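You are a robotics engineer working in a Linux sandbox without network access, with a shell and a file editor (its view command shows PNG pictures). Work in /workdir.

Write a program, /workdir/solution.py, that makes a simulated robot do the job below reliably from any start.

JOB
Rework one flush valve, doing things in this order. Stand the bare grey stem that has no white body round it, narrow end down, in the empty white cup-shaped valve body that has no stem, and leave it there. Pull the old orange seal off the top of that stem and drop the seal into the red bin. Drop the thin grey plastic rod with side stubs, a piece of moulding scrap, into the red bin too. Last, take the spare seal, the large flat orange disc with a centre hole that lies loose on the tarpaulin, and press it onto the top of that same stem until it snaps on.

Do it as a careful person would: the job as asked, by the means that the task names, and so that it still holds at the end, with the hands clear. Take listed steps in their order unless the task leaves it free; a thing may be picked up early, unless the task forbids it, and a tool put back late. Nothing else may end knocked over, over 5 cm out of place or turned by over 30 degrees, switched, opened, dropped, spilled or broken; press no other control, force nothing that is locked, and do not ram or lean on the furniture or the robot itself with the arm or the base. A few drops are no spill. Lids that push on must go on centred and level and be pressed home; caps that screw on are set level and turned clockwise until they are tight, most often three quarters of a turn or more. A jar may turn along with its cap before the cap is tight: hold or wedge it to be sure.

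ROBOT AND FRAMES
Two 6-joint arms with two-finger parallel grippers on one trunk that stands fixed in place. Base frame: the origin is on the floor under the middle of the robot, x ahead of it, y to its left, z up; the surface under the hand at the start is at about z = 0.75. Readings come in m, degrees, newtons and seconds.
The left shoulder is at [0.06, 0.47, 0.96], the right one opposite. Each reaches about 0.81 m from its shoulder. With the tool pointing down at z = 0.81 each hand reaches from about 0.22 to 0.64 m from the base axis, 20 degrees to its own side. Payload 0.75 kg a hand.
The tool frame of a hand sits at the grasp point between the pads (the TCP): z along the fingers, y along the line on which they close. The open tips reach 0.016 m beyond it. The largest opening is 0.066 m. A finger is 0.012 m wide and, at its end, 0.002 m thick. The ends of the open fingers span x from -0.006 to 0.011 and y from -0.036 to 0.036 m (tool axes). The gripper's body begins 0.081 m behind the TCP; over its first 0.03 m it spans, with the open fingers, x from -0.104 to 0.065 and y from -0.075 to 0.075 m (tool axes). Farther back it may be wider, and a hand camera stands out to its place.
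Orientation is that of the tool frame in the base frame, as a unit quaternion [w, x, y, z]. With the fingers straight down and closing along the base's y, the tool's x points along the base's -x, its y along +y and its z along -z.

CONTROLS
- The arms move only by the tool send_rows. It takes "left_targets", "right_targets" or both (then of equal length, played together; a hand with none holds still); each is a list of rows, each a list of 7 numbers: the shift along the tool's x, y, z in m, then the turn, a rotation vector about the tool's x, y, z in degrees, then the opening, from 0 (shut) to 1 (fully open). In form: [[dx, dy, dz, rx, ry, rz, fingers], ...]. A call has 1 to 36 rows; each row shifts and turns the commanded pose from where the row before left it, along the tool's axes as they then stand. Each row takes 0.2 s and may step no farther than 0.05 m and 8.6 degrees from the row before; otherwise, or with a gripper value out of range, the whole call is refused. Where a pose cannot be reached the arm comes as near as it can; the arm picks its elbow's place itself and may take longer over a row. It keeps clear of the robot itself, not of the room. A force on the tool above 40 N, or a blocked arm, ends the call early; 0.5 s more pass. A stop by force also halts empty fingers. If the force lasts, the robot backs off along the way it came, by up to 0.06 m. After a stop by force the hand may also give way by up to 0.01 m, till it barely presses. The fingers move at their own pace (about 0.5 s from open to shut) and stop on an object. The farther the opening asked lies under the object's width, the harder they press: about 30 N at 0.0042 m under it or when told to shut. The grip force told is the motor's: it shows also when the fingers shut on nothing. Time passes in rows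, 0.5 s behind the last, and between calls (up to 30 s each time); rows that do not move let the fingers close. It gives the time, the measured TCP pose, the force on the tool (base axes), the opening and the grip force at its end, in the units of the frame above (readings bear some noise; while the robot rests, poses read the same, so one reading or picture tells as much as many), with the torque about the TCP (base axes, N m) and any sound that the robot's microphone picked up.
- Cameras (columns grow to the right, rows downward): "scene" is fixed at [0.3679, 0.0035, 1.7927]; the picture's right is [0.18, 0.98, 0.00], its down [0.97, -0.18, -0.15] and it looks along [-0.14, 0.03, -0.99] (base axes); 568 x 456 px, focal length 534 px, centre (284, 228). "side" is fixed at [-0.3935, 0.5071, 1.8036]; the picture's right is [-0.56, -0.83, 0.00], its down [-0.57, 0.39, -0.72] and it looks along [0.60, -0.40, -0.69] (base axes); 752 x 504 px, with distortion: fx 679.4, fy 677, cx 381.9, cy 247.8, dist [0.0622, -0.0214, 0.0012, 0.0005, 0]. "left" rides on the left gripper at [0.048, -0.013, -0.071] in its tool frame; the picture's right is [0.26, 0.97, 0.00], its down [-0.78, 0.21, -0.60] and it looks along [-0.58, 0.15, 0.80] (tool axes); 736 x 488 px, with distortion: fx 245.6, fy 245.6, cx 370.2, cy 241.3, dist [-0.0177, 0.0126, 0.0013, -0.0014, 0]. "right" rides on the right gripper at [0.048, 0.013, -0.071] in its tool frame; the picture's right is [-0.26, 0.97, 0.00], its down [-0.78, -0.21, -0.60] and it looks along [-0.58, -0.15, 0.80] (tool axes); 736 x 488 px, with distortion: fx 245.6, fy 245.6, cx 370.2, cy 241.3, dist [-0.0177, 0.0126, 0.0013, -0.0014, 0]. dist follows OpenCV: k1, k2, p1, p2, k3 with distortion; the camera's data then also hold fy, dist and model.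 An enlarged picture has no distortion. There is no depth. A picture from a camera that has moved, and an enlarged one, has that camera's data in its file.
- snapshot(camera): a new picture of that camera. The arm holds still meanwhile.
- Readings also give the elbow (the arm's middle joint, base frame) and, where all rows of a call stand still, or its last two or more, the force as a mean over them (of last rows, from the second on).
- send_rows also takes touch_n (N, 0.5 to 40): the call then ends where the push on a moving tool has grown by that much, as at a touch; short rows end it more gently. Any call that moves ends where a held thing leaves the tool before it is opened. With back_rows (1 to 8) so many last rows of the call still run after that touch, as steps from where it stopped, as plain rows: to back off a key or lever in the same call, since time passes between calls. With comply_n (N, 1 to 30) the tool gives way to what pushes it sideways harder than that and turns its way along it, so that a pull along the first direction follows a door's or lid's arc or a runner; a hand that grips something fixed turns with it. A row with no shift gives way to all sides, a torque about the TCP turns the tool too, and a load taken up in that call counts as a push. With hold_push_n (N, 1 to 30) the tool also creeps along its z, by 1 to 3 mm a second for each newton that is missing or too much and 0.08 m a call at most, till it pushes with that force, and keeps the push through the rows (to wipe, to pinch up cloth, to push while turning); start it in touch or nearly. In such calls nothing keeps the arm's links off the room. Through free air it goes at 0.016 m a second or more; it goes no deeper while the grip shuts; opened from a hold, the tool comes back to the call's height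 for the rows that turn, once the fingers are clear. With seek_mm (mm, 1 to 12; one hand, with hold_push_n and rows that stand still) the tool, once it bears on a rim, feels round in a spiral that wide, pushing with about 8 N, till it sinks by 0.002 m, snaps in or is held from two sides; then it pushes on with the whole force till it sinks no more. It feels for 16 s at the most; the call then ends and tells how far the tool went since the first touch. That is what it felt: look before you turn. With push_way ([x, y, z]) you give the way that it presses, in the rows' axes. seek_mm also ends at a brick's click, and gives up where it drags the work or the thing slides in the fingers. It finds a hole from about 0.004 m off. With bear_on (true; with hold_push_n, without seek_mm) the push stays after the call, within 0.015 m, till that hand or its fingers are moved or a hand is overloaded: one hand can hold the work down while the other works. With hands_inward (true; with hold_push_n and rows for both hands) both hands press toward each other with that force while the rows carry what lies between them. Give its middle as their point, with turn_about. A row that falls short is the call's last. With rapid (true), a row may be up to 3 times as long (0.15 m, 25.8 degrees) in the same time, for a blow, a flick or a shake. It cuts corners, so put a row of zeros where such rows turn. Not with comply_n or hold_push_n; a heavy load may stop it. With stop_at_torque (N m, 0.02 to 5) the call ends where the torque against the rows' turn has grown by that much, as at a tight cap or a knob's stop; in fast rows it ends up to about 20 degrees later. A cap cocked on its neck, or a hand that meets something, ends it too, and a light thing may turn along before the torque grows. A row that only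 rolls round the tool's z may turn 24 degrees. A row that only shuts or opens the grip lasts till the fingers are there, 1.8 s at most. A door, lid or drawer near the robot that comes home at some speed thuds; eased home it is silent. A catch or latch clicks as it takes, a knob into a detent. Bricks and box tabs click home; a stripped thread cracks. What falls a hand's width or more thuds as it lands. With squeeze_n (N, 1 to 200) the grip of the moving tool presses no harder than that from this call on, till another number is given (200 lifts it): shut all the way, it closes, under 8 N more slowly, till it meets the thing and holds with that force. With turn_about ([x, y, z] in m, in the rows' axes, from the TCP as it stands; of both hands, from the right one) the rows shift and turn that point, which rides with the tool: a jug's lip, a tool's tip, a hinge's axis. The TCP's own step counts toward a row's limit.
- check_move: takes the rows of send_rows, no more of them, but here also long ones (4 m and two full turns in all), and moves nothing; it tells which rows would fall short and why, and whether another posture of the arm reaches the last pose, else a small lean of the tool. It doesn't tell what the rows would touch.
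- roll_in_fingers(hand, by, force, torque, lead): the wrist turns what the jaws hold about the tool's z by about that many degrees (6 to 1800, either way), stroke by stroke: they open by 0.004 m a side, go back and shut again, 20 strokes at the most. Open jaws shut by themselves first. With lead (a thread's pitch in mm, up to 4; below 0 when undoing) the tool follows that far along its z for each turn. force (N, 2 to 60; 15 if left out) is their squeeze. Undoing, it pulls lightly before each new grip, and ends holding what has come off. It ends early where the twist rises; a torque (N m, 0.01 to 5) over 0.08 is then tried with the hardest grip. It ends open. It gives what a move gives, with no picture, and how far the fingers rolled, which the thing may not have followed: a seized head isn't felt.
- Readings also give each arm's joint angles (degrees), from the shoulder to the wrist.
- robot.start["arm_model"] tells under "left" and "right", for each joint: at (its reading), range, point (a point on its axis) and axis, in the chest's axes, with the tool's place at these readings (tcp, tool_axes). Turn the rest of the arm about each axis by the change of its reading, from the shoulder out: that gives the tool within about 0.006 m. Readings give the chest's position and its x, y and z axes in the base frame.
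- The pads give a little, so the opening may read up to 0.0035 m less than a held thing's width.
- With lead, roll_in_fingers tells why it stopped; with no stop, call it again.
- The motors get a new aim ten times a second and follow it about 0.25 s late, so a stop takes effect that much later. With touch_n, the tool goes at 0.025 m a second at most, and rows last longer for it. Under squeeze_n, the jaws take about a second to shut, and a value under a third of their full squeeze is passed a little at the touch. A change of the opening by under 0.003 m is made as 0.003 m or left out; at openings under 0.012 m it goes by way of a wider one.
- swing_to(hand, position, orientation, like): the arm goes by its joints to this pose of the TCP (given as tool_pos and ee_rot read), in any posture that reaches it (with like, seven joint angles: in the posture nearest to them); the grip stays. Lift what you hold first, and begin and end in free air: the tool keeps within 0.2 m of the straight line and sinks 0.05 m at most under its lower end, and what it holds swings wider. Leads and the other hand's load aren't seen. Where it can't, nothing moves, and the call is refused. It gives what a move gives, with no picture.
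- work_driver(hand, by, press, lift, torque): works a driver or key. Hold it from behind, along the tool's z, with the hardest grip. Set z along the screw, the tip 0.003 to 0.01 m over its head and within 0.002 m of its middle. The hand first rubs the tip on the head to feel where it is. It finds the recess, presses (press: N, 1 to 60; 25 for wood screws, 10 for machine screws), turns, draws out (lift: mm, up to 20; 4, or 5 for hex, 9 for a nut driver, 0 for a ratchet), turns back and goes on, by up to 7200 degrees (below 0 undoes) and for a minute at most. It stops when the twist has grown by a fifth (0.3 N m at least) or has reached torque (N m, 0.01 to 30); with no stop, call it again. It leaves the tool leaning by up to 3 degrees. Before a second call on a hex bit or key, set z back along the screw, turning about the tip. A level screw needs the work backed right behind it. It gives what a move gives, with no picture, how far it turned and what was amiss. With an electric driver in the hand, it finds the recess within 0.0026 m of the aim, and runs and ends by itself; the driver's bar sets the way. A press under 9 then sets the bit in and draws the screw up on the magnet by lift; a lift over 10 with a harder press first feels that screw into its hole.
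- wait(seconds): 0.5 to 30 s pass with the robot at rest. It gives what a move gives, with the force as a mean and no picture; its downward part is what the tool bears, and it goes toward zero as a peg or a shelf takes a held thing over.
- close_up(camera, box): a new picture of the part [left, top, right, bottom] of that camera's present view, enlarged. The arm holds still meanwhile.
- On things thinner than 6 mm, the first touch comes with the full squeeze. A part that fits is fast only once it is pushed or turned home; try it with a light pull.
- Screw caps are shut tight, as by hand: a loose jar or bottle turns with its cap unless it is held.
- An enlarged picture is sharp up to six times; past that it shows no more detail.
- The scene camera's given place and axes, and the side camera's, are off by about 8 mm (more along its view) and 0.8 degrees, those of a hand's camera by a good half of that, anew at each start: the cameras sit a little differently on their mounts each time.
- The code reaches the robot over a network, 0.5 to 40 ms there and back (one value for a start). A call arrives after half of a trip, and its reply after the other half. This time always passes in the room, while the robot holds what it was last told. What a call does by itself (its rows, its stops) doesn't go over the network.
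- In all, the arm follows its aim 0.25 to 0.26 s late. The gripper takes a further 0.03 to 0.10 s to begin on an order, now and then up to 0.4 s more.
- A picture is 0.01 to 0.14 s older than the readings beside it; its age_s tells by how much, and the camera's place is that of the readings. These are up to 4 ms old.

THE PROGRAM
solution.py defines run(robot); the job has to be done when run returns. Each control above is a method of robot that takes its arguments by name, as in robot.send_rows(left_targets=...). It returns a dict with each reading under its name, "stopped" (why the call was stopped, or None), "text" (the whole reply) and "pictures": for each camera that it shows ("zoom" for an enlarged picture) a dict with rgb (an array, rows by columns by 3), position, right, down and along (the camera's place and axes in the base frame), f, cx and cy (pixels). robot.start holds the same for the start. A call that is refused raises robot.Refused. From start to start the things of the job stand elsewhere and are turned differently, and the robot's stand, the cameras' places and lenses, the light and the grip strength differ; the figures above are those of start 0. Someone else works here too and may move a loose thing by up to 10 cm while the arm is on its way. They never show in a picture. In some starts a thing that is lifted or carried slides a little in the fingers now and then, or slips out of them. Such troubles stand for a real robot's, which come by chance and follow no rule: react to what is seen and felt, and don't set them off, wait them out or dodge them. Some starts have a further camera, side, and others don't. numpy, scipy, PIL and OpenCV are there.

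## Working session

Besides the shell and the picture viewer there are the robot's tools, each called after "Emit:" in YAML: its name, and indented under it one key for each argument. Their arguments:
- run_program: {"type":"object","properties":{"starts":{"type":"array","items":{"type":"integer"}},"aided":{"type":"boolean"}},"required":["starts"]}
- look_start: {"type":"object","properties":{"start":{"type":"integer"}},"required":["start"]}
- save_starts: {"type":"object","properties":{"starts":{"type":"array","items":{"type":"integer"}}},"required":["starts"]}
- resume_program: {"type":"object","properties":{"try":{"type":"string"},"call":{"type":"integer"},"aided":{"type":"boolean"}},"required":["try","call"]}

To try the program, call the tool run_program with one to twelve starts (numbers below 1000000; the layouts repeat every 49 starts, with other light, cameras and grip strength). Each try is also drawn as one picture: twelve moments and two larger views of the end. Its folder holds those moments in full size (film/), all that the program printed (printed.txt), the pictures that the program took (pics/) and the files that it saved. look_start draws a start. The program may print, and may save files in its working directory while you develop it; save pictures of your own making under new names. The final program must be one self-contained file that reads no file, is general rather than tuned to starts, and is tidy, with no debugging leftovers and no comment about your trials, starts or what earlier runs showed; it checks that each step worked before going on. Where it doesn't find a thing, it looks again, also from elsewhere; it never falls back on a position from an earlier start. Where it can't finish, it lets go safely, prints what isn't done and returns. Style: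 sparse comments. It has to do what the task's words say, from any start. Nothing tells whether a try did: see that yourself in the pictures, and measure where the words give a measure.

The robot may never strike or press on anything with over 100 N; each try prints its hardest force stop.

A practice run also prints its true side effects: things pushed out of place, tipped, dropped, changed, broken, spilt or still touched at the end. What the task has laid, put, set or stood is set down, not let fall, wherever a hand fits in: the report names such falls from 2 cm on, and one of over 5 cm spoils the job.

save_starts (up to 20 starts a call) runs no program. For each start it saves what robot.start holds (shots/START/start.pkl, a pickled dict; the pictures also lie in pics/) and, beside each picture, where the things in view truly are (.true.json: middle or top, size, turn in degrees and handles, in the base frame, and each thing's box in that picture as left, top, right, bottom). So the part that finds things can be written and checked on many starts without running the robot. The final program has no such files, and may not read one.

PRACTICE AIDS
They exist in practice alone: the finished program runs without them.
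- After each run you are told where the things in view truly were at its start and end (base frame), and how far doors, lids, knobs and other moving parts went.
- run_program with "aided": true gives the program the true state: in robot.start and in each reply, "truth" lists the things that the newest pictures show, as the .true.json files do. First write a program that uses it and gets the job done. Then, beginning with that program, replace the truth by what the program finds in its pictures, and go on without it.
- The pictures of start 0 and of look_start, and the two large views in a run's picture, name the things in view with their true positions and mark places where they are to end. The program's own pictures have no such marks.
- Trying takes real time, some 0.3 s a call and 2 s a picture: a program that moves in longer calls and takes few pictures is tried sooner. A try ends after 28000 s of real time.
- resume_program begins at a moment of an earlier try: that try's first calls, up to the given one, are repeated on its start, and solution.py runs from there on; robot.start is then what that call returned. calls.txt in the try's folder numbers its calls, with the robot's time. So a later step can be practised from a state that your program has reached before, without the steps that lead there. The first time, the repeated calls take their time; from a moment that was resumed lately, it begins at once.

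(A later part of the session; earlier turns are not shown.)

```bash
cd /workdir && cat src/b_vision.py
```

```text
# ---------------------------------------------------------------- seeing

def blur(image, sigma):
    return cv2.GaussianBlur(image, (0, 0), sigma)


def sample(image, uv):
    return map_coordinates(image, [uv[..., 1], uv[..., 0]], order=1, mode="nearest")


def peaks(score, count, spacing):
    score = score.copy()
    for _ in range(count):
        i, j = np.unravel_index(score.argmax(), score.shape)
        yield i, j, score[i, j]
        score[max(0, i - spacing):i + spacing, max(0, j - spacing):j + spacing] = -9


def edges(image, uv, normal, reach):
    """The steepest rise along each normal, to a fraction of a pixel, and its height."""
    offsets = np.arange(-reach, reach + 0.1, 0.25)
    line = uv[:, None] + offsets[None, :, None] * normal[:, None]
    rise = sample(image, line + normal[:, None]) - sample(image, line - normal[:, None])
    best = rise.argmax(1)
    i, j = np.arange(len(best)), np.clip(best, 2, len(offsets) - 3)
    a, b, c = rise[i, j - 2], rise[i, j], rise[i, j + 2]
    shift = offsets[j] + 0.5 * np.clip((a - c) / np.minimum(2 * (a - 2 * b + c), -1e-9), -1, 1)
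    return uv + shift[:, None] * normal, b * (j == best)


class View:
    """A picture with the pose of its camera."""

    def __init__(self, picture, axes=None, place=None):
        self.rgb = picture["rgb"]
        self.size = np.array(self.rgb.shape[1::-1])
        given = np.column_stack([picture["right"], picture["down"], picture["along"]])
        self.axes = given if axes is None else axes
        self.place = np.array(picture["position"], float) if place is None else place
        self.focal = np.array([picture["f"], picture.get("fy", picture["f"])])
        self.middle = np.array([picture["cx"], picture["cy"]])
        self.dist = picture.get("dist")

    def pixels(self, rays):
        xy = rays[..., :2] / np.maximum(rays[..., 2:], 1e-3)
        if self.dist is not None:
            k1, k2, p1, p2, k3 = self.dist
            x, y = xy[..., 0], xy[..., 1]
            r = np.minimum(x * x + y * y, 4)
            xy = np.stack([x * k + 2 * p1 * x * y + p2 * (r + 2 * x * x),
                           y * k + p1 * (r + 2 * y * y) + 2 * p2 * x * y], -1)
        return xy * self.focal + self.middle

    def project(self, points):
        return self.pixels((np.asarray(points) - self.place) @ self.axes)

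    def inside(self, uv, margin=0):
        return ((uv > margin) & (uv < self.size - 1 - margin)).all(-1)

    def scale(self, point):
        return self.focal[0] / max((point - self.place) @ self.axes[:, 2], 0.03)

    def paint(self, name):
        r, g, b = cv2.split(self.rgb.astype("f4"))
        if name == "pale":
            return np.minimum(np.minimum(r, g), b) / 255
        amount = {"red": r - g, "orange": np.minimum(r - b, 4 * (g - b)),
                  "crimson": r - g - 2 * np.maximum(g - b - 0.05 * r, 0)}[name]
        return np.clip(amount / (r + 40), 0, 1)

    def plan(self, image, z, area, cell):
        """The image laid flat on the plane at height z: values, where seen, and the points."""
        (x0, y0), (x1, y1) = area
        x, y = np.meshgrid(np.arange(x0, x1, cell), np.arange(y0, y1, cell), indexing="ij")
        points = np.stack([x, y, np.full_like(x, z)], -1)
        uv = self.project(points)
        smooth = blur(image, np.clip(0.4 * cell * self.scale(points.mean((0, 1))), 0.3, 3))
        return sample(smooth, uv), self.inside(uv), points


def around(point, radius):
    return point[:2] - radius, point[:2] + radius


def circle(radius, count):
    a = np.linspace(0, 2 * np.pi, count, endpoint=False)
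    return radius * np.c_[np.cos(a), np.sin(a), 0 * a]


def painted_share(view, paint, centre, radius):
    """The share of a level circle that shows this colour."""
    uv = view.project(centre + circle(radius, 36))
    return np.mean((sample(view.paint(paint), uv) > 0.25) & view.inside(uv))


def clutter_round(view, centre):
    """Points that fill the white things lying round a place, taken to be about as high as they are wide."""
    flat, seen, points = view.plan(view.paint("pale"), TABLE + 0.04, around(centre, 0.25), 0.008)
    white = (flat > np.percentile(flat, 30) + 0.25) & seen
    white = cv2.morphologyEx(white.astype("u1"), cv2.MORPH_OPEN, np.ones((2, 2)))
    height = 0.025 + 0.02 * cv2.distanceTransform(white, cv2.DIST_L2, 3)
    return np.concatenate([points[(white > 0) & (height > z)] + (z - 0.04) * UP for z in np.arange(0.01, 0.11, 0.01)])


def silhouette(view, part, centre, axis, count=120):
    """Points on a round part's outline, in its own frame, and their outward normals in the view."""
    points = np.concatenate([circle(radius, 180) + z * UP for radius, z in part.outline])
    uv = view.project(points @ tilt_to(axis).T + centre)
    hull = cv2.convexHull(uv.astype("f4"), returnPoints=False)[:, 0]
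    hull = np.r_[hull, hull[0]]
    sides = np.diff(uv[hull], axis=0)
    lengths = np.linalg.norm(sides, axis=1) + 1e-9
    bridging = abs(np.diff(hull // 180)) > 1
    ends = np.cumsum(lengths * ~bridging)
    along = (np.arange(count) + 0.5) / count * ends[-1]
    i = np.searchsorted(ends, along)
    w = ((ends[i] - along) / lengths[i])[:, None]
    return (points[hull[i]] * w + points[hull[i + 1]] * (1 - w),
            np.c_[sides[i, 1], -sides[i, 0]] / lengths[i, None])


def fit_round(view, image, part, centre, axis=UP, rigid=0):
    """Centre and axis of a round part from its outline; fit is the share of the outline found.

    The axis is kept as given for the first rigid of the five passes."""
    base, state = tilt_to(axis), np.r_[centre, 0, 0]

    def place(points, s):
        return view.project(points @ tilt_to(unit(base @ [s[3], s[4], 1])).T + s[:3])

    widest = np.clip(0.004 * view.scale(centre), 3, 14)
    for k, reach in enumerate([*np.geomspace(widest, 2.5, 4), 2.5]):
        points, out = silhouette(view, part, state[:3], unit(base @ [state[3], state[4], 1]))
        found, rise = edges(image, place(points, state), -out, reach)
        ok = (rise > 0.04) & view.inside(found, 3)
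        if ok.sum() < 25:
            return None
        free = np.array([1, 1, 1, k >= rigid, k >= rigid])
        result = least_squares(
            lambda s: np.r_[((place(points[ok], s * free) - found[ok]) * out[ok]).sum(1), s[3:] * 3],
            state, x_scale=[1e-3] * 3 + [0.02] * 2, loss="cauchy", f_scale=max(0.5, reach / 6),
            max_nfev=25)
        state = result.x * free
    return SimpleNamespace(centre=state[:3], axis=unit(base @ [state[3], state[4], 1]),
                           fit=(abs(result.fun[:-2]) < 1).sum() / len(points))


def locate_round(view, part, guess, span, axis=UP, rigid=3):
    """The round part within span of a guess, whatever its height."""
    image = view.paint(part.paint)
    distance, radius = norm(guess - view.place), part.outline[1][0]
    ray = unit(guess - view.place)
    across = unit(np.cross(view.axes[:, 1], ray))
    steps = np.arange(-span, span + 1e-9, radius / 10)
    depths = min(0.18 * distance, span) * np.linspace(-1, 1, 7)
    shifts = np.stack(np.meshgrid(steps, steps, depths), -1)
    shifts = shifts.reshape(-1, 3) @ np.array([across, np.cross(ray, across), ray])
    points, out = silhouette(view, part, guess, axis, 32)
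    width = max(1.5, 0.1 * radius * view.scale(guess))
    soft = blur(image, width / 2)
    uv = view.project((points @ tilt_to(axis).T + guess)[None] + shifts[:, None])
    step = np.clip(sample(soft, uv - width * out) - sample(soft, uv + width * out), -0.2, 0.2)
    score = (step * view.inside(uv)).mean(1).reshape(-1, len(depths))
    starts = shifts.reshape(-1, len(depths), 3)[score.argmax(0), np.arange(len(depths))]
    starts, sharp, fits = starts[np.argsort(-score.max(0))], blur(image, 1), []
    for shift in (*starts, 0):
        found = fit_round(view, sharp, part, guess + shift, axis, rigid)
        if found and norm(found.centre - guess) < 1.5 * span + 0.005:
            fits.append(found)
            if found.fit > 0.8:
                break
    return max(fits, key=lambda found: found.fit, default=None)


def find_round(view, part, area=BENCH):
    """All such parts that stand upright at their proper height on the bench, the best first."""
    cell, radius, image = 0.002, part.outline[1][0], view.paint(part.paint)
    flat, seen, points = view.plan(image, TABLE + part.height, area, cell)
    slope = np.gradient(blur(flat, 1))
    size = np.hypot(*slope) + 0.02
    x, y = np.mgrid[-26:27, -26:27] * cell
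    r = np.hypot(x, y) + 1e-9
    ring = np.exp(-0.5 * ((r - radius) / cell) ** 2)
    score = sum(cv2.filter2D((g * seen / size).astype("f4"), -1, -ring * k / r / ring.sum(),
                             borderType=cv2.BORDER_CONSTANT) for g, k in zip(slope, (x, y)))
    parts, sharp = [], blur(image, 0.8)
    for i, j, value in peaks(score, 8, 12):
        fits = [fit_round(view, sharp, part, points[i, j], rigid=k) for k in (5, 2) if value > 0.2]
        fits = [f for f in fits if f and f.fit > 0.6 and degrees_between(f.axis, UP) < 12]
        if not fits:
            continue
        found = max(fits, key=lambda f: f.fit)
        ray = found.centre - view.place
        if abs(found.centre[2] - points[i, j, 2]) > 0.02 + 0.05 * norm(ray):
            continue
        if part.paint == "orange" and np.median(sample(image, view.project(found.centre + circle(0.013, 24)))) < 0.3:
            continue
        found.centre = view.place + ray * (points[i, j, 2] - view.place[2]) / ray[2]
        found.rank = found.fit + value
        if found.rank > 1.15 and all(norm(found.centre - other.centre) > 0.015 for other in parts):
            parts.append(found)
    return sorted(parts, key=lambda found: -found.rank)


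def find_peg(seal, z):
    """The peg's rim at height z, as seen through the hole of the seal above it."""
    view, out = seal.view, circle(1, 72)
    image = np.log(blur(view.paint("pale"), 0.8) + 0.05)

    def support(centres):
        rays = centres[:, None] + PEG_RADIUS * out - view.place
        seen = True
        for face in (-0.5, 0.5):
            hole = seal.centre + face * SEAL_THICKNESS * seal.axis - view.place
            through = rays * (hole @ seal.axis / (rays @ seal.axis))[..., None]
            seen = seen & (np.linalg.norm(through - hole, axis=-1) < PEG_RADIUS - 0.0003)
        inner, outer = (sample(image, view.project(view.place + rays + d * out)) for d in (-0.00025, 0.00025))
        return (np.tanh((inner - outer) / 0.5) * seen).sum(1)

    best = seal.centre * FLAT + z * UP
    for span, step in ((0.008, 0.00025), (0.0005, 0.00005)):
        x, y = np.mgrid[-span:span + 1e-9:step, -span:span + 1e-9:step].reshape(2, -1)
        centres = best + np.c_[x, y, 0 * x]
        score = support(centres)
        best = centres[score.argmax()]
    return SimpleNamespace(centre=best) if score.max() > 8 else None


def has_sunk(seal):
    """Whether the peg has come up through the seal's hole, and so hides the hole's far wall."""
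    away = unit(np.cross(seal.axis, np.cross(seal.centre - seal.view.place, seal.axis)))
    wall = [seal.centre - 0.0006 * seal.axis + PEG_RADIUS * turn(a * seal.axis) @ away
            for a in np.linspace(-0.6, 0.6, 15)]
    return np.median(sample(seal.view.paint("red"), seal.view.project(wall))) < 0.25


def find_rods(view, area, shortest=0.085):
    """Thin pale rods on the table, the best first: centre, direction and seen length."""
    cell = 0.001
    flat, seen, points = view.plan(view.paint("pale"), TABLE + SPRUE_RADIUS, area, cell)
    ridge = cv2.morphologyEx(np.log(flat + 0.04), cv2.MORPH_TOPHAT,
                             cv2.getStructuringElement(cv2.MORPH_ELLIPSE, (17, 17)))
    rods, red = [], view.paint("red")
    for level in (0.3, 0.4, 0.5, 0.65, 0.8):
        count, labels, stats, _ = cv2.connectedComponentsWithStats(((ridge > level) & seen).astype("u1"))
        for k in range(1, count):
            if not 150 < stats[k, cv2.CC_STAT_AREA] < 1100:
                continue
            blob = labels == k
            middle = points[blob].mean(0)
            along, across, _ = np.linalg.svd(points[blob] - middle, full_matrices=False)[2]
            s, t = (points[blob] - middle) @ along, (points[blob] - middle) @ across
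            length = np.ptp(s)
            if not shortest < length < 0.116 or t.std() > 0.0032:
                continue
            centre = middle + along * (s.max() + s.min()) / 2
            line = centre + np.linspace(-0.4, 0.4, 20)[:, None] * length * along
            on, left, right = (sample(flat, ((line + d * across)[:, :2] - area[0])[:, ::-1] / cell)
                               for d in (0, 0.009, -0.009))
            contrast = np.percentile(np.log((on + 0.04) / (np.maximum(left, right) + 0.04)), 25)
            rank = contrast - 10 * abs(length - SPRUE_LENGTH) - abs(contrast / 2 - level) / 4
            grey = np.median(sample(red, view.project(line))) < 0.12
            if grey and np.median(on) > 0.25 and contrast > 0.3 and rank > 0:
                rods.append(SimpleNamespace(centre=centre, axis=along, length=length, rank=rank))
    return sorted(rods, key=lambda rod: -rod.rank)


def bin_corners(centre, yaw, margin=0):
    shape = [(x * w, y * w, z) for x, y in product((-0.5, 0.5), repeat=2) for z, w in ((0, 0.94), (1, 0.99))]
    return (shape * (BIN_SIZE + 2 * margin * FLAT)) @ turn(yaw * UP).T + [centre[0], centre[1], TABLE]


def bin_shadow(view, centre, yaw, margin=0):
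    mask = np.zeros(view.rgb.shape[:2], "u1")
    corners = view.project(bin_corners(centre, yaw, margin)).astype("i4")
    return cv2.fillConvexPoly(mask, cv2.convexHull(corners), 1) > 0


def bin_colour(view):
    return cv2.morphologyEx((view.paint("crimson") > 0.3).astype("u1"), cv2.MORPH_OPEN, np.ones((3, 3)))


def bin_has_moved(view, known):
    """Whether red shows outside the bin's known place; an arm over the bin does not mislead this."""
    near, far = (bin_shadow(view, known.centre, known.yaw, margin) for margin in (0.02, 0.08))
    return bin_colour(view)[far & ~near].sum() > 0.001 * view.scale(known.centre) ** 2


def find_bin(view):
    red = bin_colour(view)
    flat, seen, points = view.plan(red.astype("f4"), TABLE + 0.06, BENCH, 0.005)
    share = cv2.boxFilter((flat * seen).astype("f4"), -1, (41, 41), borderType=cv2.BORDER_CONSTANT)
    i, j, value = next(peaks(share, 1, 1))
    if value < 0.4:
        return None
    count, labels, stats, _ = cv2.connectedComponentsWithStats(red)
    parts = [k for k in np.unique(labels[bin_shadow(view, points[i, j], 0)])
             if k and stats[k, cv2.CC_STAT_AREA] > 60]
    outline = cv2.convexHull(np.argwhere(np.isin(labels, parts))[:, ::-1].astype("f4"))[:, 0]
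    ways = circle(1, 72)[:, :2].T
    extent = (outline @ ways).max(0)
    whole = view.inside(outline[(outline @ ways).argmax(0)], 2)

    def misfit(s):
        return ((view.project(bin_corners(s, s[2])) @ ways).max(0) - extent)[whole]

    tolerance = 0.004 * view.scale(points[i, j])
    result = min((least_squares(misfit, [*points[i, j, :2], yaw], x_scale=[0.01, 0.01, 0.1],
                                loss="cauchy", f_scale=tolerance) for yaw in np.arange(4) * np.pi / 4),
                 key=lambda r: r.cost)
    fit = (abs(result.fun) < 2 * tolerance).sum() / len(whole)
    return SimpleNamespace(centre=np.r_[result.x[:2], TABLE], yaw=result.x[2], fit=fit) if fit > 0.5 else None


def fingertip_outline(gap):
    points, tangents = [], []
    for side in (-1, 1):
        y = side * gap / 2
        corners = np.array([[0.0130, y + side * 0.01065, -0.006], [0.0084, y + side * 0.0013, 0.016],
                            [0.0084, y, 0.016], [-0.0018, y, 0.016],
                            [-0.0091, y + side * 0.00195, -0.006]])
        for a, b, count in ((0, 1, 14), (2, 3, 10), (3, 4, 14)):
            for w in np.linspace(0.12, 0.88, count):
                points.append(corners[a] * (1 - w) + corners[b] * w)
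                tangents.append(side * unit(corners[b] - corners[a]))
    return np.array(points), np.array(tangents)


def fit_mount(views, gaps):
    """A hand camera's true pose in the tool frame, from where it sees the fingertips."""
    shots = []
    for view, gap in zip(views, gaps):
        points, tangents = fingertip_outline(gap)
        way = view.project(points + 1e-4 * tangents) - view.project(points)
        normals = np.c_[-way[:, 1], way[:, 0]] / np.linalg.norm(way, axis=1)[:, None]
        shots.append((view, (points - view.place) @ view.axes, normals,
                      np.log(view.rgb.max(2).astype("f4") + 12)))
    shifts = np.mgrid[-14:14.1:0.8, -12:12.1:0.8, -26:26:2].reshape(3, -1).T / 1000
    score = 0
    for view, rays, normals, image in shots:
        uv, soft = view.pixels(rays[None, ::2] - shifts[:, None]), blur(image, 2.5)
        step = sample(soft, uv + 4 * normals[::2]) - sample(soft, uv - 4 * normals[::2])
        score = score + np.clip(step, -0.3, 0.3).mean(1)
    error = np.r_[shifts[score.argmax()], 0, 0, 0]
    spread = np.array([0.006, 0.006, 0.012, 0.009, 0.009, 0.009])

    def place(view, rays, e):
        return view.pixels((rays - e[:3]) @ turn(e[3:]))

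    for reach in (10, 6, 3):
        found = [edges(blur(image, 1), place(view, rays, error), normals, reach)
                 for view, rays, normals, image in shots]
        result = least_squares(
            lambda e: np.concatenate([((place(view, rays, e) - uv) * normals).sum(1)[rise > 0.1]
                                      for (view, rays, normals, _), (uv, rise) in zip(shots, found)]
                                     + [e / spread]),
            error, x_scale=1e-3, loss="soft_l1", f_scale=0.7)
        error = result.x
    view = views[0]
    return SimpleNamespace(axes=view.axes @ turn(error[3:]), place=view.place + view.axes @ error[:3],
                           fit=(abs(result.fun[:-6]) < 1).sum() / sum(len(shot[1]) for shot in shots))
```

```bash
cd /workdir && cat src/c_hand.py src/d_plan.py
```

```text
# ---------------------------------------------------------------- moving

UPPER_ARM, FOREARM, WRIST, CRANK = 0.3058, 0.30, 0.20, 11.23
STRETCH = 0.57
PAD = np.array([0.003, 0, 0])
TIP, FULL_GAP = 0.016, 0.066


def tool(heading, pitch):
    """Tool axes that lean from straight down toward a heading (radians) by pitch (degrees)."""
    return turn(heading * UP) @ turn([0, -np.radians(pitch), 0]) @ np.diag([-1.0, 1, -1])


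def posture(shoulder, place, axes):
    """Where elbow and wrist lie for a tool pose, and how far the arm is stretched and bent."""
    wrist = place - WRIST * axes[:, 2]
    span = wrist - shoulder
    out, stretch = unit(span * FLAT), norm(span)
    cosine = (stretch ** 2 + UPPER_ARM ** 2 - FOREARM ** 2) / (2 * stretch * UPPER_ARM)
    upper = np.arctan2(span @ out, span[2]) - np.arccos(min(cosine, 1))
    elbow = shoulder + UPPER_ARM * (np.sin(upper) * out + np.cos(upper) * UP)
    hinge = np.cross(wrist - elbow, axes[:, 2])
    return SimpleNamespace(
        wrist=wrist, elbow=elbow, stretch=stretch, heading=np.arctan2(out[1], out[0]),
        upper=np.degrees(upper), lower=degrees_between(wrist - elbow, UP),
        bend=degrees_between(wrist - elbow, axes[:, 2]),
        twist=degrees_between(hinge, np.cross(UP, out)), roll=degrees_between(hinge, axes[:, 1]))


class Link:
    """Calls the robot, and keeps its newest readings and the sounds that it has heard."""

    def __init__(self, robot):
        self.robot, self.readings, self.heard = robot, robot.start, ""

    def call(self, control, **arguments):
        try:
            reply = getattr(self.robot, control)(**arguments)
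        except self.robot.Refused as refusal:
            raise Trouble(f"{control} was refused: {refusal}") from None
        if "left_tool_pos" in reply:
            self.readings = reply
        self.heard += "".join(line for line in reply["text"].splitlines() if line.startswith("heard"))
        return reply

    def snapshot(self, camera):
        return self.call("snapshot", camera=camera)["pictures"][camera]

    def close_up(self, camera, box):
        return self.call("close_up", camera=camera, box=[int(edge) for edge in box])["pictures"]["zoom"]


class Hand:
    """One arm. Its joints stick and sag, so exact moves go in short steps against the readings."""

    def __init__(self, link, side):
        self.link, self.side = link, side
        start = link.robot.start
        self.shoulder = np.add(start["chest position"], start["arm_model"][side]["point"][1])
        self.picture = start["pictures"][side]
        self.aim, self.aim_axes = self.place, self.read_axes
        self.opening = min(1.0, self.gap / FULL_GAP)
        self.lean = np.eye(3)
        camera = View(self.picture)
        self.mount = SimpleNamespace(axes=self.axes.T @ camera.axes, fit=0,
                                     place=self.axes.T @ (camera.place - self.place))

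    @property
    def place(self):
        return np.array(self.link.readings[self.side + "_tool_pos"])

    @property
    def force(self):
        return np.array(self.link.readings[self.side + "_contact_force"])

    @property
    def gap(self):
        return self.link.readings[self.side + "_finger_gap"]

    @property
    def read_axes(self):
        w, x, y, z = self.link.readings[self.side + "_ee_rot"]
        return Rotation.from_quat([x, y, z, w]).as_matrix()

    @property
    def axes(self):
        """The true tool axes: the read ones, put right by what the camera saw of level things."""
        return self.lean @ self.read_axes

    @property
    def holding(self):
        return self.opening == 0 and self.gap > 0.001

    @property
    def past_straight(self):
        return self.link.readings[self.side + "_joint angles"][5] < 5

    def heading(self, point):
        return np.arctan2(point[1] - self.shoulder[1], point[0] - self.shoulder[0])

    def stretch(self, place, axes):
        return posture(self.shoulder, place, axes).stretch

    def reaches(self, place, axes):
        arm = posture(self.shoulder, place, axes)
        return arm.stretch < STRETCH and arm.bend < 116

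    def start_afresh(self, trouble=None):
        """After a stop, or a pose out of reach, the robot's rows go on from where the arm has got to."""
        self.aim, self.aim_axes = self.place, self.read_axes
        need(not trouble, f"the {self.side} arm {trouble}")

    def check(self, reply):
        if reply["stopped"]:
            self.start_afresh("was stopped: " + reply["stopped"])

    def send(self, rows):
        for k in range(0, len(rows), 36):
            self.check(self.link.call("send_rows", **{self.side + "_targets": rows[k:k + 36]}))

    def command(self, aim, aim_axes, step=0.03):
        """Go straight to an aim. The tool turns the short way as seen from the arm, which swings round too."""
        shift, sweep = aim - self.aim, (self.heading(aim) - self.heading(self.aim)) * UP
        start, spin = self.aim_axes, rotvec(self.aim_axes.T @ turn(-sweep) @ aim_axes)
        count = int(max(norm(shift) / step, np.degrees(norm(start.T @ sweep + spin)) / 6,
                        np.degrees(norm(sweep) + norm(spin)) / 8)) + 1
        rows = []
        for share in np.arange(1, count + 1) / count:
            before, self.aim_axes = self.aim_axes, turn(share * sweep) @ start @ turn(share * spin)
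            rows.append([*map(float, before.T @ shift / count),
                         *map(float, np.degrees(rotvec(before.T @ self.aim_axes))), float(self.opening)])
        self.aim = np.array(aim, float)
        self.send(rows)

    def move(self, place, axes=None, step=0.03):
        step = min(step, 0.015) if self.holding else step
        self.command(place, self.aim_axes if axes is None else self.lean.T @ axes, step)
        short = max(norm(self.aim - self.place), 0.25 * norm(rotvec(self.aim_axes.T @ self.read_axes)))
        if short > 0.022:
            self.start_afresh(short > 0.04 and "falls short")

    def nudge(self, shift, axes=None):
        spin = np.zeros(3) if axes is None else rotvec(axes @ self.axes.T)
        self.command(self.aim + shift, turn(0.6 * spin) @ self.aim_axes, 0.012)
        if norm(self.aim - self.place) > 0.075:
            self.start_afresh("does not follow")

    def track(self, place, axes, step=0.008, slack=0.0012):
        """Follow a straight line in steps and come to rest within slack of its end."""
        start = self.place
        count = int(norm(place - start) / step) + 1
        for i in range(1, count + 16):
            error = start + (place - start) * min(1, i / count) - self.place
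            if i > count:
                near = abs(error) < slack
                if near.all() and norm(rotvec(axes @ self.axes.T)) < 0.012:
                    return
                error = error * np.where(near, 0.4, 1)
            self.nudge(error, axes)

    def bear_down(self, contact, axes, force, until=None):
        """Sink onto what lies at the contact point and push; returns the unloaded force reading."""
        free = self.force[2]
        for _ in range(60):
            height = self.place[2] - contact[2]
            if height > 0.006:
                free = max(free, self.force[2]) if self.force[2] < 16 else free
            free = max(free, 4)
            if self.force[2] > free + force or norm(self.force) > 37 or (until and until in self.link.heard):
                return free
            if height < -0.025:
                break
            steer = 0.7 if self.force[2] < free + 3 else 0
            self.nudge(steer * (contact - self.place) * FLAT - np.clip(height / 3, 0.002, 0.008) * UP,
                       axes if steer else None)
        raise Trouble("nothing was felt under the hand")

    def push(self, force, until):
        """Press straight down till a sound is heard or the force reads this much."""
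        for _ in range(30):
            if until in self.link.heard or self.force[2] > force or norm(self.force) > 37:
                return
            self.nudge(-0.002 * UP)

    def ease(self, rest=6):
        """Take a downward push off without lifting."""
        for _ in range(20):
            if self.force[2] < rest:
                return
            self.nudge(np.clip(0.0004 * self.force[2], 0.002, 0.008) * UP)

    def touch_down(self, contact, axes):
        self.bear_down(contact, axes, 5)
        self.ease(0)

    def swing(self, place, axes):
        """Go by the joints, which may carry the wrist through its straight position."""
        arm = posture(self.shoulder, place, axes)
        like = [np.degrees(arm.heading) * (-1 if self.side == "left" else 1), arm.upper - CRANK, 0,
                arm.lower - arm.upper + CRANK, 0, degrees_between(axes[:, 2], UP) - arm.lower, 0]
        x, y, z, w = map(float, Rotation.from_matrix(axes).as_quat())
        reply = self.link.call("swing_to", hand=self.side, position=[*map(float, place)],
                               orientation=[w, x, y, z], like=[*map(float, like)])
        self.aim, self.aim_axes = np.array(place), axes
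        self.check(reply)

    def fingers(self, opening):
        self.opening = opening
        self.send([[0, 0, 0, 0, 0, 0, float(opening)]] * 4)

    def view(self, picture, place=None, axes=None):
        place, axes = (self.place, self.axes) if place is None else (place, axes)
        return View(picture, axes @ self.mount.axes, place + axes @ self.mount.place)

    def look(self):
        return self.view(self.link.snapshot(self.side))

    def zoom(self, point, radius):
        whole = self.view(self.picture)
        ray = unit(point - whole.place)
        across = unit(np.cross(ray, whole.axes[:, 1]))
        a = np.linspace(0, 2 * np.pi, 13)[:, None]
        uv = whole.project(point + radius * (np.cos(a) * across + np.sin(a) * np.cross(ray, across)))
        low = np.clip(uv.min(0), 0, whole.size - 40)
        high = np.clip(uv.max(0), low + 40, whole.size)
        return self.view(self.link.close_up(self.side, (*low, *high)))

    def locate(self, part, guess, span, least=0.6, axis=UP, tilt="level"):
        """A round part near the guess. Its tilt is "known", "free", or "level" and so shows the hand's lean."""
        depth = part.outline[-1][1]
        view = self.zoom(guess + 0.35 * depth * UP, span + part.outline[1][0] - 0.2 * depth + 0.003)
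        found = locate_round(view, part, guess, span, axis, {"known": 5, "level": 3, "free": 0}[tilt])
        if found is None or found.fit < least or degrees_between(found.axis, axis) > (30 if tilt == "free" else 9):
            return None
        found.view = view
        if tilt == "level":
            correction = tilt_to(found.axis).T
            self.lean = correction @ self.lean
            found.centre = self.place + correction @ (found.centre - self.place)
        return found

    def calibrate(self):
        left, top = self.picture["cx"] - (140 if self.side == "left" else 160), self.picture["cy"] - 141
        views, gaps = [], []
        for opening in (0.3, 1):
            self.fingers(opening)
            view = View(self.link.close_up(self.side, (left, top, left + 300, top + 200)))
            view.axes, view.place = self.read_axes.T @ view.axes, self.read_axes.T @ (view.place - self.place)
            views.append(view)
            gaps.append(self.gap)
        self.mount = max(self.mount, fit_mount(views, gaps), key=lambda mount: mount.fit)


# ---------------------------------------------------------------- keeping clear

CLEAR_HEIGHT = 1.06
STAND_FRONT, STAND_TOP = 0.18, 0.825


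def box_points(x, y, z):
    ranges = [np.linspace(low, high, int((high - low) / 0.025) + 2) for low, high in (x, y, z)]
    return np.array(list(product(*ranges)))


HAND_BODY = np.concatenate([
    box_points((-0.033, 0.033), (-0.076, 0.076), (-0.112, -0.068)),
    box_points((0.030, 0.065), (-0.028, 0.005), (-0.088, -0.060)),
    box_points((-0.112, -0.040), (-0.024, 0.024), (-0.148, -0.090)),
    box_points((-0.032, 0.032), (-0.032, 0.032), (-0.225, -0.112))])


def finger_points(gap):
    return np.array([(0.003 + x * width, side * (gap / 2 + thickness), z)
                     for x, side in product((-1, 1), repeat=2)
                     for z, width, thickness in ((TIP, 0.006, 0.002), (-0.006, 0.012, 0.011),
                                                 (-0.03, 0.02, 0.022), (-0.058, 0.029, 0.028))])


def beyond(*overhangs):
    """Signed distance from a solid, given how far points lie outside each pair of its faces."""
    overhangs = np.array(overhangs)
    return np.linalg.norm(np.maximum(overhangs, 0), axis=0) + np.minimum(overhangs.max(0), 0)


def off_segment(points, a, b):
    points, a, b = points * FLAT, a * FLAT, b * FLAT
    share = np.clip((points - a) @ (b - a) / max((b - a) @ (b - a), 1e-9), 0, 1)
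    return np.linalg.norm(points - a - share[..., None] * (b - a), axis=-1)


class Room:
    """What an arm has to keep clear of: the robot's stand, the bin, the valve and any clutter."""

    def __init__(self, reject_bin, valve, clutter=(), shift=np.zeros(3)):
        self.bin, self.bin_axes = reject_bin.centre + shift * FLAT, turn(reject_bin.yaw * UP)
        self.valve = valve + shift * FLAT
        clutter = [point + shift * FLAT for point in clutter if norm((point - valve) * FLAT) > 0.13]
        self.clutter = cKDTree(clutter) if clutter else None

    def off_bin(self, points):
        local = (points - self.bin) @ self.bin_axes
        return beyond(*(abs(local[..., k]) - BIN_SIZE[k] / 2 for k in (0, 1)), local[..., 2] - BIN_SIZE[2])

    def distance(self, points):
        out, height = np.linalg.norm((points - self.valve) * FLAT, axis=-1), points[..., 2] - TABLE
        gaps = [self.off_bin(points), beyond(points[..., 0] - STAND_FRONT, points[..., 2] - STAND_TOP),
                beyond(out - 0.039, height - CUP.height), beyond(out - 0.03, height - 0.24)]
        if self.clutter:
            gaps.append(self.clutter.query(points)[0])
        return np.min(gaps, axis=0)

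    def clearance(self, hand, place, axes, gap):
        """The hand's and forearm's least distance from things; -1 where the arm can't take the pose."""
        arm = posture(hand.shoulder, place, axes)
        if arm.stretch > STRETCH + 0.01 or not 20 < arm.bend < 118 or arm.twist > 70 or arm.roll > 145:
            return -1
        forearm = np.linspace(arm.wrist, arm.elbow, 12)
        body = np.r_[HAND_BODY, finger_points(gap)] @ axes.T + place
        return min(self.distance(body).min(), self.distance(forearm).min() - 0.033)

    def way_in(self, hand, place, axes, gap):
        """The best point at a clear height from which a straight move leads to the pose."""
        def worth(entry):
            least = min(self.clearance(hand, p, axes, gap) for p in np.linspace(place, entry, 7))
            return min(least, 0.035) - 0.05 * norm((entry - place) * FLAT), least, entry

        above = place * FLAT + (CLEAR_HEIGHT - 0.02) * UP
        entries = [above] + [above + far * bearing(k * np.pi / 6)
                             for far in (0.05, 0.1, 0.16) for k in range(12)]
        return max(map(worth, entries), key=lambda option: option[0])[1:]

    def choose(self, hand, grasps):
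        """The grasp that best joins ease (a low cost) with clearance, and its way in."""
        def worth(grasp):
            return 40 * min(grasp.clearance, 0.03) - grasp.cost - 3 * (grasp.clearance < 0.008)

        for grasp in grasps:
            grasp.clearance = self.clearance(hand, grasp.place, grasp.axes, grasp.gap)
        best = None
        for grasp in sorted(grasps, key=worth, reverse=True)[:25]:
            if best is not None and worth(grasp) <= worth(best):
                break
            least, grasp.entry = self.way_in(hand, grasp.place + 0.03 * UP, grasp.axes, grasp.gap)
            grasp.clearance = min(grasp.clearance, least)
            best = grasp if best is None else max(best, grasp, key=worth)
        best.worth = worth(best)
        return best


def table_grasp(point, heading, pitch, gap, cost):
    """The pose in which the fingertips' lowest corners touch the table either side of a point."""
    axes, slope = tool(heading, pitch), np.sin(np.radians(pitch))
    offset = 0.002 * abs(slope) * UP - axes @ [PAD[0] + 0.003 * np.clip(10 * slope, -1, 1), 0, TIP]
    return SimpleNamespace(place=point * FLAT + TABLE * UP + offset, offset=offset, axes=axes, heading=heading,
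                           gap=gap, cost=cost)


def disc_grasps(hand, centre, pitches):
    return [table_grasp(centre, hand.heading(centre) + np.radians(swivel), pitch, FULL_GAP,
                        (pitch / 22) ** 2 + abs(swivel) / 300)
            for swivel in range(-135, 136, 15) for pitch in pitches]


def rod_grasps(hand, rod, room):
    """Ways to take a rod: across it, askew so that it swings square, or by first raking it into the open."""
    options, line = [], rod.centre + np.linspace(-0.05, 0.05, 11)[:, None] * rod.axis
    for along, flip, skew, pitch in product((0, -0.02, 0.02, -0.034, 0.034), (0, np.pi),
                                            (0, -20, 20, -35, 35, -50, 50, -90, 90), range(-45, 46, 9)):
        spin, point, rake = np.radians(skew), rod.centre + along * rod.axis, None
        heading = np.arctan2(rod.axis[1], rod.axis[0]) + flip + spin
        cost = (pitch / 50) ** 2 + (along / 0.055) ** 2
        if abs(skew) < 90:
            gap = min(FULL_GAP, (0.026 + 0.008 * abs(np.sin(spin))) / np.cos(spin))
            cost += (skew / 55) ** 2 + abs(skew * pitch) / 1200
            free = not skew or room.distance(point + (line - point) @ turn(spin * UP).T).min() > 0.008
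        else:
            point, gap, cost = point + 0.011 * bearing(heading), 0.045, cost + 1.2
            rake = -0.06 * bearing(heading)
            free = abs(along) < 0.03 and room.distance(line + rake).min() > room.distance(line).min() + 0.02
        grasp = table_grasp(point, heading, pitch, gap, cost)
        grasp.from_rod, grasp.rake = grasp.place - rod.centre, rake
        view = hand.view(hand.picture, grasp.place + 0.08 * UP, grasp.axes)
        if free and view.inside(view.project(line)).mean() > 0.6:
            if rake is None or room.clearance(hand, grasp.place + rake, grasp.axes, gap) > 0.01:
                options.append(grasp)
    return options


def work_spot(room, left, right, loose):
    """The handiest place for the valve that both hands reach, past the loose things (point, radius)."""
    def cost(spot):
        reach = norm((spot - right.shoulder) * FLAT)
        total = norm(spot - room.valve) + 8 * max(0, reach - 0.725) + 8 * max(0, 0.6 - reach)
        total += 3 * max(0, norm((spot - left.shoulder) * FLAT) - 0.53) + 8 * max(0, 0.25 - spot[0])
        total += 3 * max(0, 0.14 - room.off_bin(spot * FLAT + TABLE * UP))
        brush = [0.05 + radius - off_segment(point, room.valve, spot) for point, radius in loose]
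        crowd = [0.12 - norm((point - spot) * FLAT) for point, _ in loose]
        return total + (8 * max([0] + brush) + 0.7 * max([0] + crowd)) * (norm(spot - room.valve) > 0)

    return min((room.valve + far * bearing(k * np.pi / 18)
                for far in np.arange(0, 0.22, 0.01) for k in range(36)), key=cost)
```

```bash
cd /workdir && sed -n 1,350p src/e_job.py
```

```text
# ---------------------------------------------------------------- the job

CARRY_HEIGHT = TABLE + 0.385
SEAL_OVER_RIM = SEAL.height - CUP.height
FLOAT_UNDER_SEAL = 0.056
PEG_OVER_FLANGE = SEAL.height - FLANGE.height + SEAL_THICKNESS / 2
RESTING_OVER_PEG = 0.0015 + SEAL_THICKNESS / 2
SHALLOW = 0.008
LOOKOUTS = ((0.36, 0.22), (0.28, 0.1), (0.46, 0.36), (0.22, 0.36), (0.3, 0.55))
TRIES = 8


class Job:
    """The steps. Each can be begun again from wherever a trouble has left things."""

    def __init__(self, robot):
        self.link = Link(robot)
        self.left, self.right = Hand(self.link, "left"), Hand(self.link, "right")
        self.cameras = [name for name in ("scene", "side") if name in robot.start["pictures"]]
        self.seen, self.taken, self.troubles = {}, Counter(), 0
        self.valve = self.home = None
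        self.load = self.held = self.grasp = None
        self.snapped = False

    # -- getting about

    def rise(self, hand, height=CLEAR_HEIGHT):
        """Go up to a clear height, drawing the arm in where it is too stretched for that."""
        if hand.place[2] < height - 0.02:
            place = hand.place * FLAT + height * UP
            while hand.stretch(place, hand.axes) > STRETCH:
                place = place - 0.01 * bearing(hand.heading(place))
            hand.move(place + 0.01 * UP)

    def point_down(self, hand):
        """Bring a wrist that is bent past straight back to its usual posture."""
        if hand.past_straight:
            heading = hand.heading(hand.place)
            hand.move(hand.aim + max(0, 1.0 - hand.place[2]) * UP)
            hand.swing(hand.shoulder * FLAT + 0.42 * bearing(heading) + 1.1 * UP, tool(heading, 30))

    def park(self, hand):
        heading = -0.15 * np.sign(hand.shoulder[1])
        place = hand.shoulder * FLAT + 0.25 * bearing(heading) + (CARRY_HEIGHT + 0.01) * UP
        if norm(hand.aim - place) > 0.001:
            self.rise(hand)
            axes = self.carrying_axes(heading) if hand is self.left and self.load == "stem" else tool(heading, 5)
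            hand.move(place, axes, step=0.04)

    def pitch_for(self, point, least=10, axis=UP):
        hand = self.left
        for pitch in range(least, 55, 5):
            axes = tilt_to(axis) @ tool(hand.heading(point), pitch)
            if max(hand.stretch(point + 0.02 * UP - back * axes[:, 2], axes) for back in (0, 0.07)) < STRETCH:
                break
        return pitch

    def enter(self, height):
        hand, grasp = self.left, self.grasp
        self.rise(hand)
        hand.move(grasp.entry + 0.01 * UP, grasp.axes)
        low = grasp.place + 0.03 * UP
        share = np.clip((height - 0.03) / (grasp.entry[2] - low[2]), 0, 1)
        hand.track(low + share * (grasp.entry - low), grasp.axes, np.clip(1.5 * grasp.clearance, 0.02, 0.04), 0.005)

    def leave(self):
        hand, grasp = self.left, self.grasp
        hand.ease()
        hand.track(hand.place + 0.03 * UP, grasp.axes, 0.008, 0.01)
        hand.track(grasp.entry, grasp.axes, np.clip(1.5 * grasp.clearance, 0.02, 0.04), 0.015)

    # -- finding things

    def find(self, name, view):
        if name == "bin":
            return find_bin(view)
        if name in ("stem", "bare stem", "cup"):
            area = BENCH if self.valve is None else around(self.valve, 0.17)
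            return first(find_round(view, {"stem": SEAL, "bare stem": FLANGE, "cup": CUP}[name], area))
        fallen = name in self.taken
        area = WIDE_BENCH if fallen else BENCH
        if name == "sprue":
            things, radius = [rod for rod in find_rods(view, area) if rod.rank > 0.4], 0.012
        else:
            things, radius = find_round(view, SPARE, area), 0.035
            if fallen and painted_share(view, "orange", self.valve + SEAL_OVER_RIM * UP, 0.012) > 0.4:
                return SimpleNamespace(centre=self.valve + SEAL_OVER_RIM * UP, binned=False, clutter=())
        for thing in things:
            thing.red = painted_share(view, "red", thing.centre, radius)
            thing.binned = thing.red > 0.7
            thing.clutter = clutter_round(view, thing.centre) if fallen else ()
        binned = [thing for thing in things if thing.binned and fallen and name != "spare"]
        loose = [thing for thing in things if thing.red < (0.25 if name == "sprue" else 0.7)]
        if name != "sprue" and "spare" in self.seen:
            loose.sort(key=lambda disc: norm(disc.centre - self.seen["spare"].centre))
        return first(binned + (loose[1:] if name == "old seal" else loose))

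    def views(self, roam):
        """Views of the bench; after repeated troubles the later viewpoints come first."""
        hand, points = self.left, list(self.cameras)
        if roam and not self.load:
            points += [np.array([x, y, 1.17]) for x, y in LOOKOUTS]
        skip = max(0, self.troubles - 1) % len(points) if roam else 0
        for point in points[skip:] + points[:skip]:
            if isinstance(point, str):
                self.park(hand)
                yield View(self.link.snapshot(point))
            else:
                self.rise(hand)
                hand.move(point, tool(hand.heading(point), 12), step=0.04)
                yield hand.look()

    def glance(self, *names, roam=False):
        """The named things as the fixed cameras show them (None if not); roaming adds the hand's."""
        things = dict.fromkeys(names)
        for view in self.views(roam):
            for name in names:
                things[name] = things[name] or self.find(name, view)
                if things[name]:
                    self.seen[name] = things[name]
            if all(things.values()):
                break
        return list(things.values())

    def survey(self, *names):
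        return [need(thing, f"the {name} can't be found")
                for name, thing in zip(names, self.glance(*names, roam=True))]

    def follow_valve(self):
        stem, = self.glance("bare stem")
        if stem and norm((stem.centre - self.valve) * FLAT) > 0.035:
            self.valve = stem.centre - (FLANGE.height - CUP.height) * UP

    def hover(self, part, guess, axes=None, **how):
        """Look for the stem's top from just above it."""
        hand = self.left
        axes = tool(hand.heading(guess), self.pitch_for(guess, 5)) if axes is None else axes
        self.rise(hand)
        hand.move(guess - 0.07 * axes[:, 2] + (0.02 + SEAL.height - part.height) * UP, axes)
        return hand.locate(part, guess, 0.045, **how)

    def seated(self, part):
        """The stem's top, if the stem is seen to stand at full depth in the cup."""
        rise = (part.height - CUP.height) * UP
        top = self.hover(part, self.valve + rise)
        if not top:
            top = self.hover(part, self.survey("stem" if part is SEAL else "bare stem")[0].centre)
        rim = top and self.left.locate(CUP, top.centre - rise, 0.012, 0.3, tilt="known")
        if rim and norm(top.centre - rise - rim.centre) < 0.02:
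            self.valve = top.centre - rise
            return top
        return None

    def valve_top(self, part):
        return need(self.seated(part), "the stem does not stand in the cup").centre

    # -- holding by a rim

    def note_held(self, centre, axis=UP):
        hand = self.left
        self.held = SimpleNamespace(offset=hand.axes.T @ (centre - hand.place), axis=hand.axes.T @ axis)

    def look_at_held(self, span=0.012):
        """Look at the seal in the left hand and note how it lies in the fingers."""
        hand, held = self.left, self.held
        found = hand.locate(SEAL, hand.place + hand.axes @ held.offset, span, 0.5, hand.axes @ held.axis, "free")
        if found:
            self.note_held(found.centre, found.axis)
        return found

    def held_seal(self, span=0.012):
        need(self.left.holding and self.left.gap > 0.045, "the seal has left the fingers")
        return need(self.look_at_held(span), "the seal does not lie right in the fingers")

    def level_pose(self, centre, axes):
        """The tool pose, nearest to these axes, that holds the seal level at this centre."""
        axes = tilt_to(axes @ self.held.axis).T @ axes
        return centre - axes @ self.held.offset, axes

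    def carrying_axes(self, heading):
        return self.level_pose(UP, tool(heading, degrees_between(self.held.axis, -UP)))[1]

    def grip_top(self, part, guess, axes, shallow=0.0, **how):
        """Take the standing stem by the rim of its seal or flange, that much nearer to the fingertips."""
        hand = self.left
        hand.opening = 1
        found = need(self.hover(part, guess, axes, **how), "the stem is not where it was")
        for back, slack in ((0.05, 0.002), (0.027, 0.0012)):
            hand.track(found.centre - axes @ (PAD + [0, 0, back]), axes, 0.015, slack)
            found = need(hand.locate(part, found.centre, 0.012, **how), "the stem has moved")
        hand.track(found.centre - axes @ (PAD + [0, 0, shallow]), axes, 0.006, 0.001 + 0.001 * UP)
        hand.fingers(0)
        self.note_held(found.centre, how.get("axis", UP))
        self.grasp = SimpleNamespace(place=hand.place, axes=axes, entry=hand.place + 0.05 * UP, clearance=0)
        need(0.05 < hand.gap < 0.061, "the stem is not in the fingers")
        return found.centre

    def let_go_top(self):
        """Open and draw back. A rim that lies deep is kept midway, as the back of a pad could lift it."""
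        hand = self.left
        hand.ease()
        self.load = None
        hand.fingers(1)
        axes, floor = hand.axes, np.inf
        rim = hand.place + axes @ self.held.offset
        for _ in range(12 * (self.held.offset[2] < SHALLOW / 2)):
            found = hand.locate(SEAL, rim, 0.012, 0.35, tilt="known")
            if not found:
                break
            rim, floor = found.centre, min(floor, found.centre[2])
            _, aside, depth = axes.T @ (rim - hand.place)
            lifted = rim[2] - floor
            if depth > 0.012 and lifted < 0.002:
                break
            advance = lifted + 0.002 if lifted > 0.002 else -0.008 * (abs(aside) < 0.0012)
            hand.track(hand.place + axes @ [0, aside, advance], axes, 0.005, 0.0008 + 0.001 * UP)
        hand.track(hand.place - 0.025 * axes[:, 2] + 0.01 * UP, axes, 0.008, 0.006)

    # -- the stem

    def stand_stem(self):
        if self.load:
            cup, = self.survey("cup")
            rim = self.look_at_cup(cup.centre)
        elif self.valve is not None and self.seated(SEAL):
            return
        else:
            rim = self.lift_stem()
        self.insert(rim)
        self.valve = rim
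        self.let_go_top()
        self.valve_top(SEAL)

    def lift_stem(self):
        """Lift the stem clear of everything; returns the cup's rim."""
        hand = self.left
        stem, cup = (thing.centre for thing in self.survey("stem", "cup"))
        heading = hand.heading(stem)
        for pitch in range(self.pitch_for(stem + 0.015 * bearing(heading)), 60, 5):
            lifted = stem * FLAT + CARRY_HEIGHT * UP
            while hand.stretch(lifted, tool(heading, pitch)) > STRETCH:
                lifted = lifted - 0.01 * bearing(heading)
            passes = off_segment(cup, stem, lifted) > min(0.085, norm((cup - stem) * FLAT) - 0.005)
            if passes and hand.stretch(cup * FLAT + CARRY_HEIGHT * UP, tool(hand.heading(cup), pitch)) < STRETCH:
                break
        rim, lean = self.look_at_cup(cup, pitch), hand.lean
        self.grip_top(SEAL, stem, tool(heading, pitch))
        self.load = "stem"
        self.grasp.entry = lifted
        hand.move(hand.place + 0.035 * UP, step=0.01)
        hand.move(lifted)
        again = self.look_at_cup(rim)
        if norm(again - rim) > 0.02:
            return again
        hand.lean = lean
        return rim

    def look_at_cup(self, guess, pitch=None):
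        """The cup's rim, seen from above it or, with the stem in the hand, from beside it."""
        hand = self.left
        heading = hand.heading(guess)
        if self.load:
            axes = self.carrying_axes(heading)
            above = guess * FLAT + CARRY_HEIGHT * UP + 0.09 * bearing(heading + np.pi / 2)
        else:
            axes, above = tool(heading, pitch), guess * FLAT + CLEAR_HEIGHT * UP
        corners = guess + box_points((-0.045, 0.045), (-0.045, 0.045), (-0.11, 0))
        for back in np.arange(0, 0.25, 0.02):
            place = above - back * bearing(heading)
            view = hand.view(hand.picture, place, axes)
            if view.inside(view.project(corners)).all():
                break
        hand.move(place, axes)
        rim = need(hand.locate(CUP, guess, 0.04, 0.5), "the cup is not where it was").centre
        if not self.load:
            hand.track(place + (rim - guess) * FLAT, axes, 0.03, 0.006)
            rim = need(hand.locate(CUP, rim, 0.012, 0.5), "the cup has moved").centre
        return rim

    def insert(self, rim):
        hand = self.left
        axes, seat = self.carrying_axes(hand.heading(rim)), rim + SEAL_OVER_RIM * UP
        hand.move(seat * FLAT + CARRY_HEIGHT * UP, axes)
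        gripped = self.held.axis
        self.held_seal()
        if degrees_between(gripped, self.held.axis) < 3:
            self.held.axis = gripped
        place, axes = self.level_pose(seat, axes)
        hand.track(place + 0.14 * UP, axes, 0.015, 0.0015 + 0.005 * UP)
        hand.track(place + 0.04 * UP, axes, 0.015, 0.0015 + 0.005 * UP)
        free = hand.bear_down(place, axes, 6)
        for k in range(24):
            if hand.place[2] < place[2] + 0.005:
                break
            wobble = (0.002 + 0.0004 * k) * bearing(k * np.pi / 3)
            hand.nudge((place + wobble - hand.place) * FLAT - 0.002 * UP * (hand.force[2] < free + 10))
        need(hand.place[2] < place[2] + 0.005, "the stem does not go home in the cup")

    # -- the old seal

    def slide_valve(self, part, top, spot):
        """Lead the cup along the table by its stem, gripped along the way so that it can't swing."""
        hand, way = self.left, unit((spot - top) * FLAT)

        def awkwardness(swivel, pitch):
            axes = tool(hand.heading((top + spot) / 2) + np.radians(swivel), pitch)
            stretch = max(hand.stretch(end + 0.02 * UP - back * axes[:, 2], axes)
                          for end, back in ((top, 0.07), (top, 0), (spot, 0.03), (spot, 0)))
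            across = norm(np.cross(axes[:, 1], way))
            return 50 * max(0, stretch - STRETCH) + across ** 2 + abs(pitch - 10) / 100 + abs(swivel) / 500, axes

        axes = min((awkwardness(*pose) for pose in product(range(-90, 91, 10), range(0, 50, 5))),
                   key=lambda option: option[0])[1]
        shift = (spot - self.grip_top(part, top, axes, SHALLOW)) * FLAT
        hand.track(hand.place + 0.003 * UP, axes, slack=0.002 - 0.001 * UP)
        hand.track(hand.place + shift, axes, 0.005, 0.002)
        held = hand.locate(part, hand.place + hand.axes @ self.held.offset, 0.006, 0.5, tilt="free")
        if held and degrees_between(held.axis, UP) > 6:
            lag = part.height * held.axis * FLAT
            hand.track(hand.place - lag, axes, 0.005, 0.002)
            shift -= lag
        self.valve = self.valve + shift
        hand.bear_down(hand.place - 0.003 * UP, axes, 3)
        self.let_go_top()
        return self.valve_top(part)

    def hold_float(self, top):
        hand = self.right
        heading = hand.heading(top)

        def pose(back):
            axes = tool(hand.heading(top), 82)
            return (top - FLOAT_UNDER_SEAL * UP - axes @ PAD
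                    - back * (bearing(hand.heading(top)) - 0.3 * UP)), axes

        hand.move(top - 0.3 * bearing(heading) + 0.1 * UP, tool(heading, 35), step=0.04)
        hand.swing(*pose(0.15))
        hand.move(*pose(0.11))
        for back, span in ((0.075, 0.06), (0.05, 0.02), (0.038, 0.012)):
            found = need(hand.locate(SEAL_FROM_BELOW, top, span, 0.35), "the right hand can't see the stem")
            need(abs((found.centre - top) @ hand.axes[:, 2]) < 0.006 + span / 3, "the stem is not where it was")
            top = found.centre
            hand.track(*pose(back), 0.012, 0.0015 + 0.006 * UP)
        hand.track(*pose(0.004), 0.007, 0.002 + 0.006 * UP)
        hand.fingers(0)
        need(0.047 < hand.gap < 0.056, "the right hand has missed the float")

    def withdraw_right(self):
```

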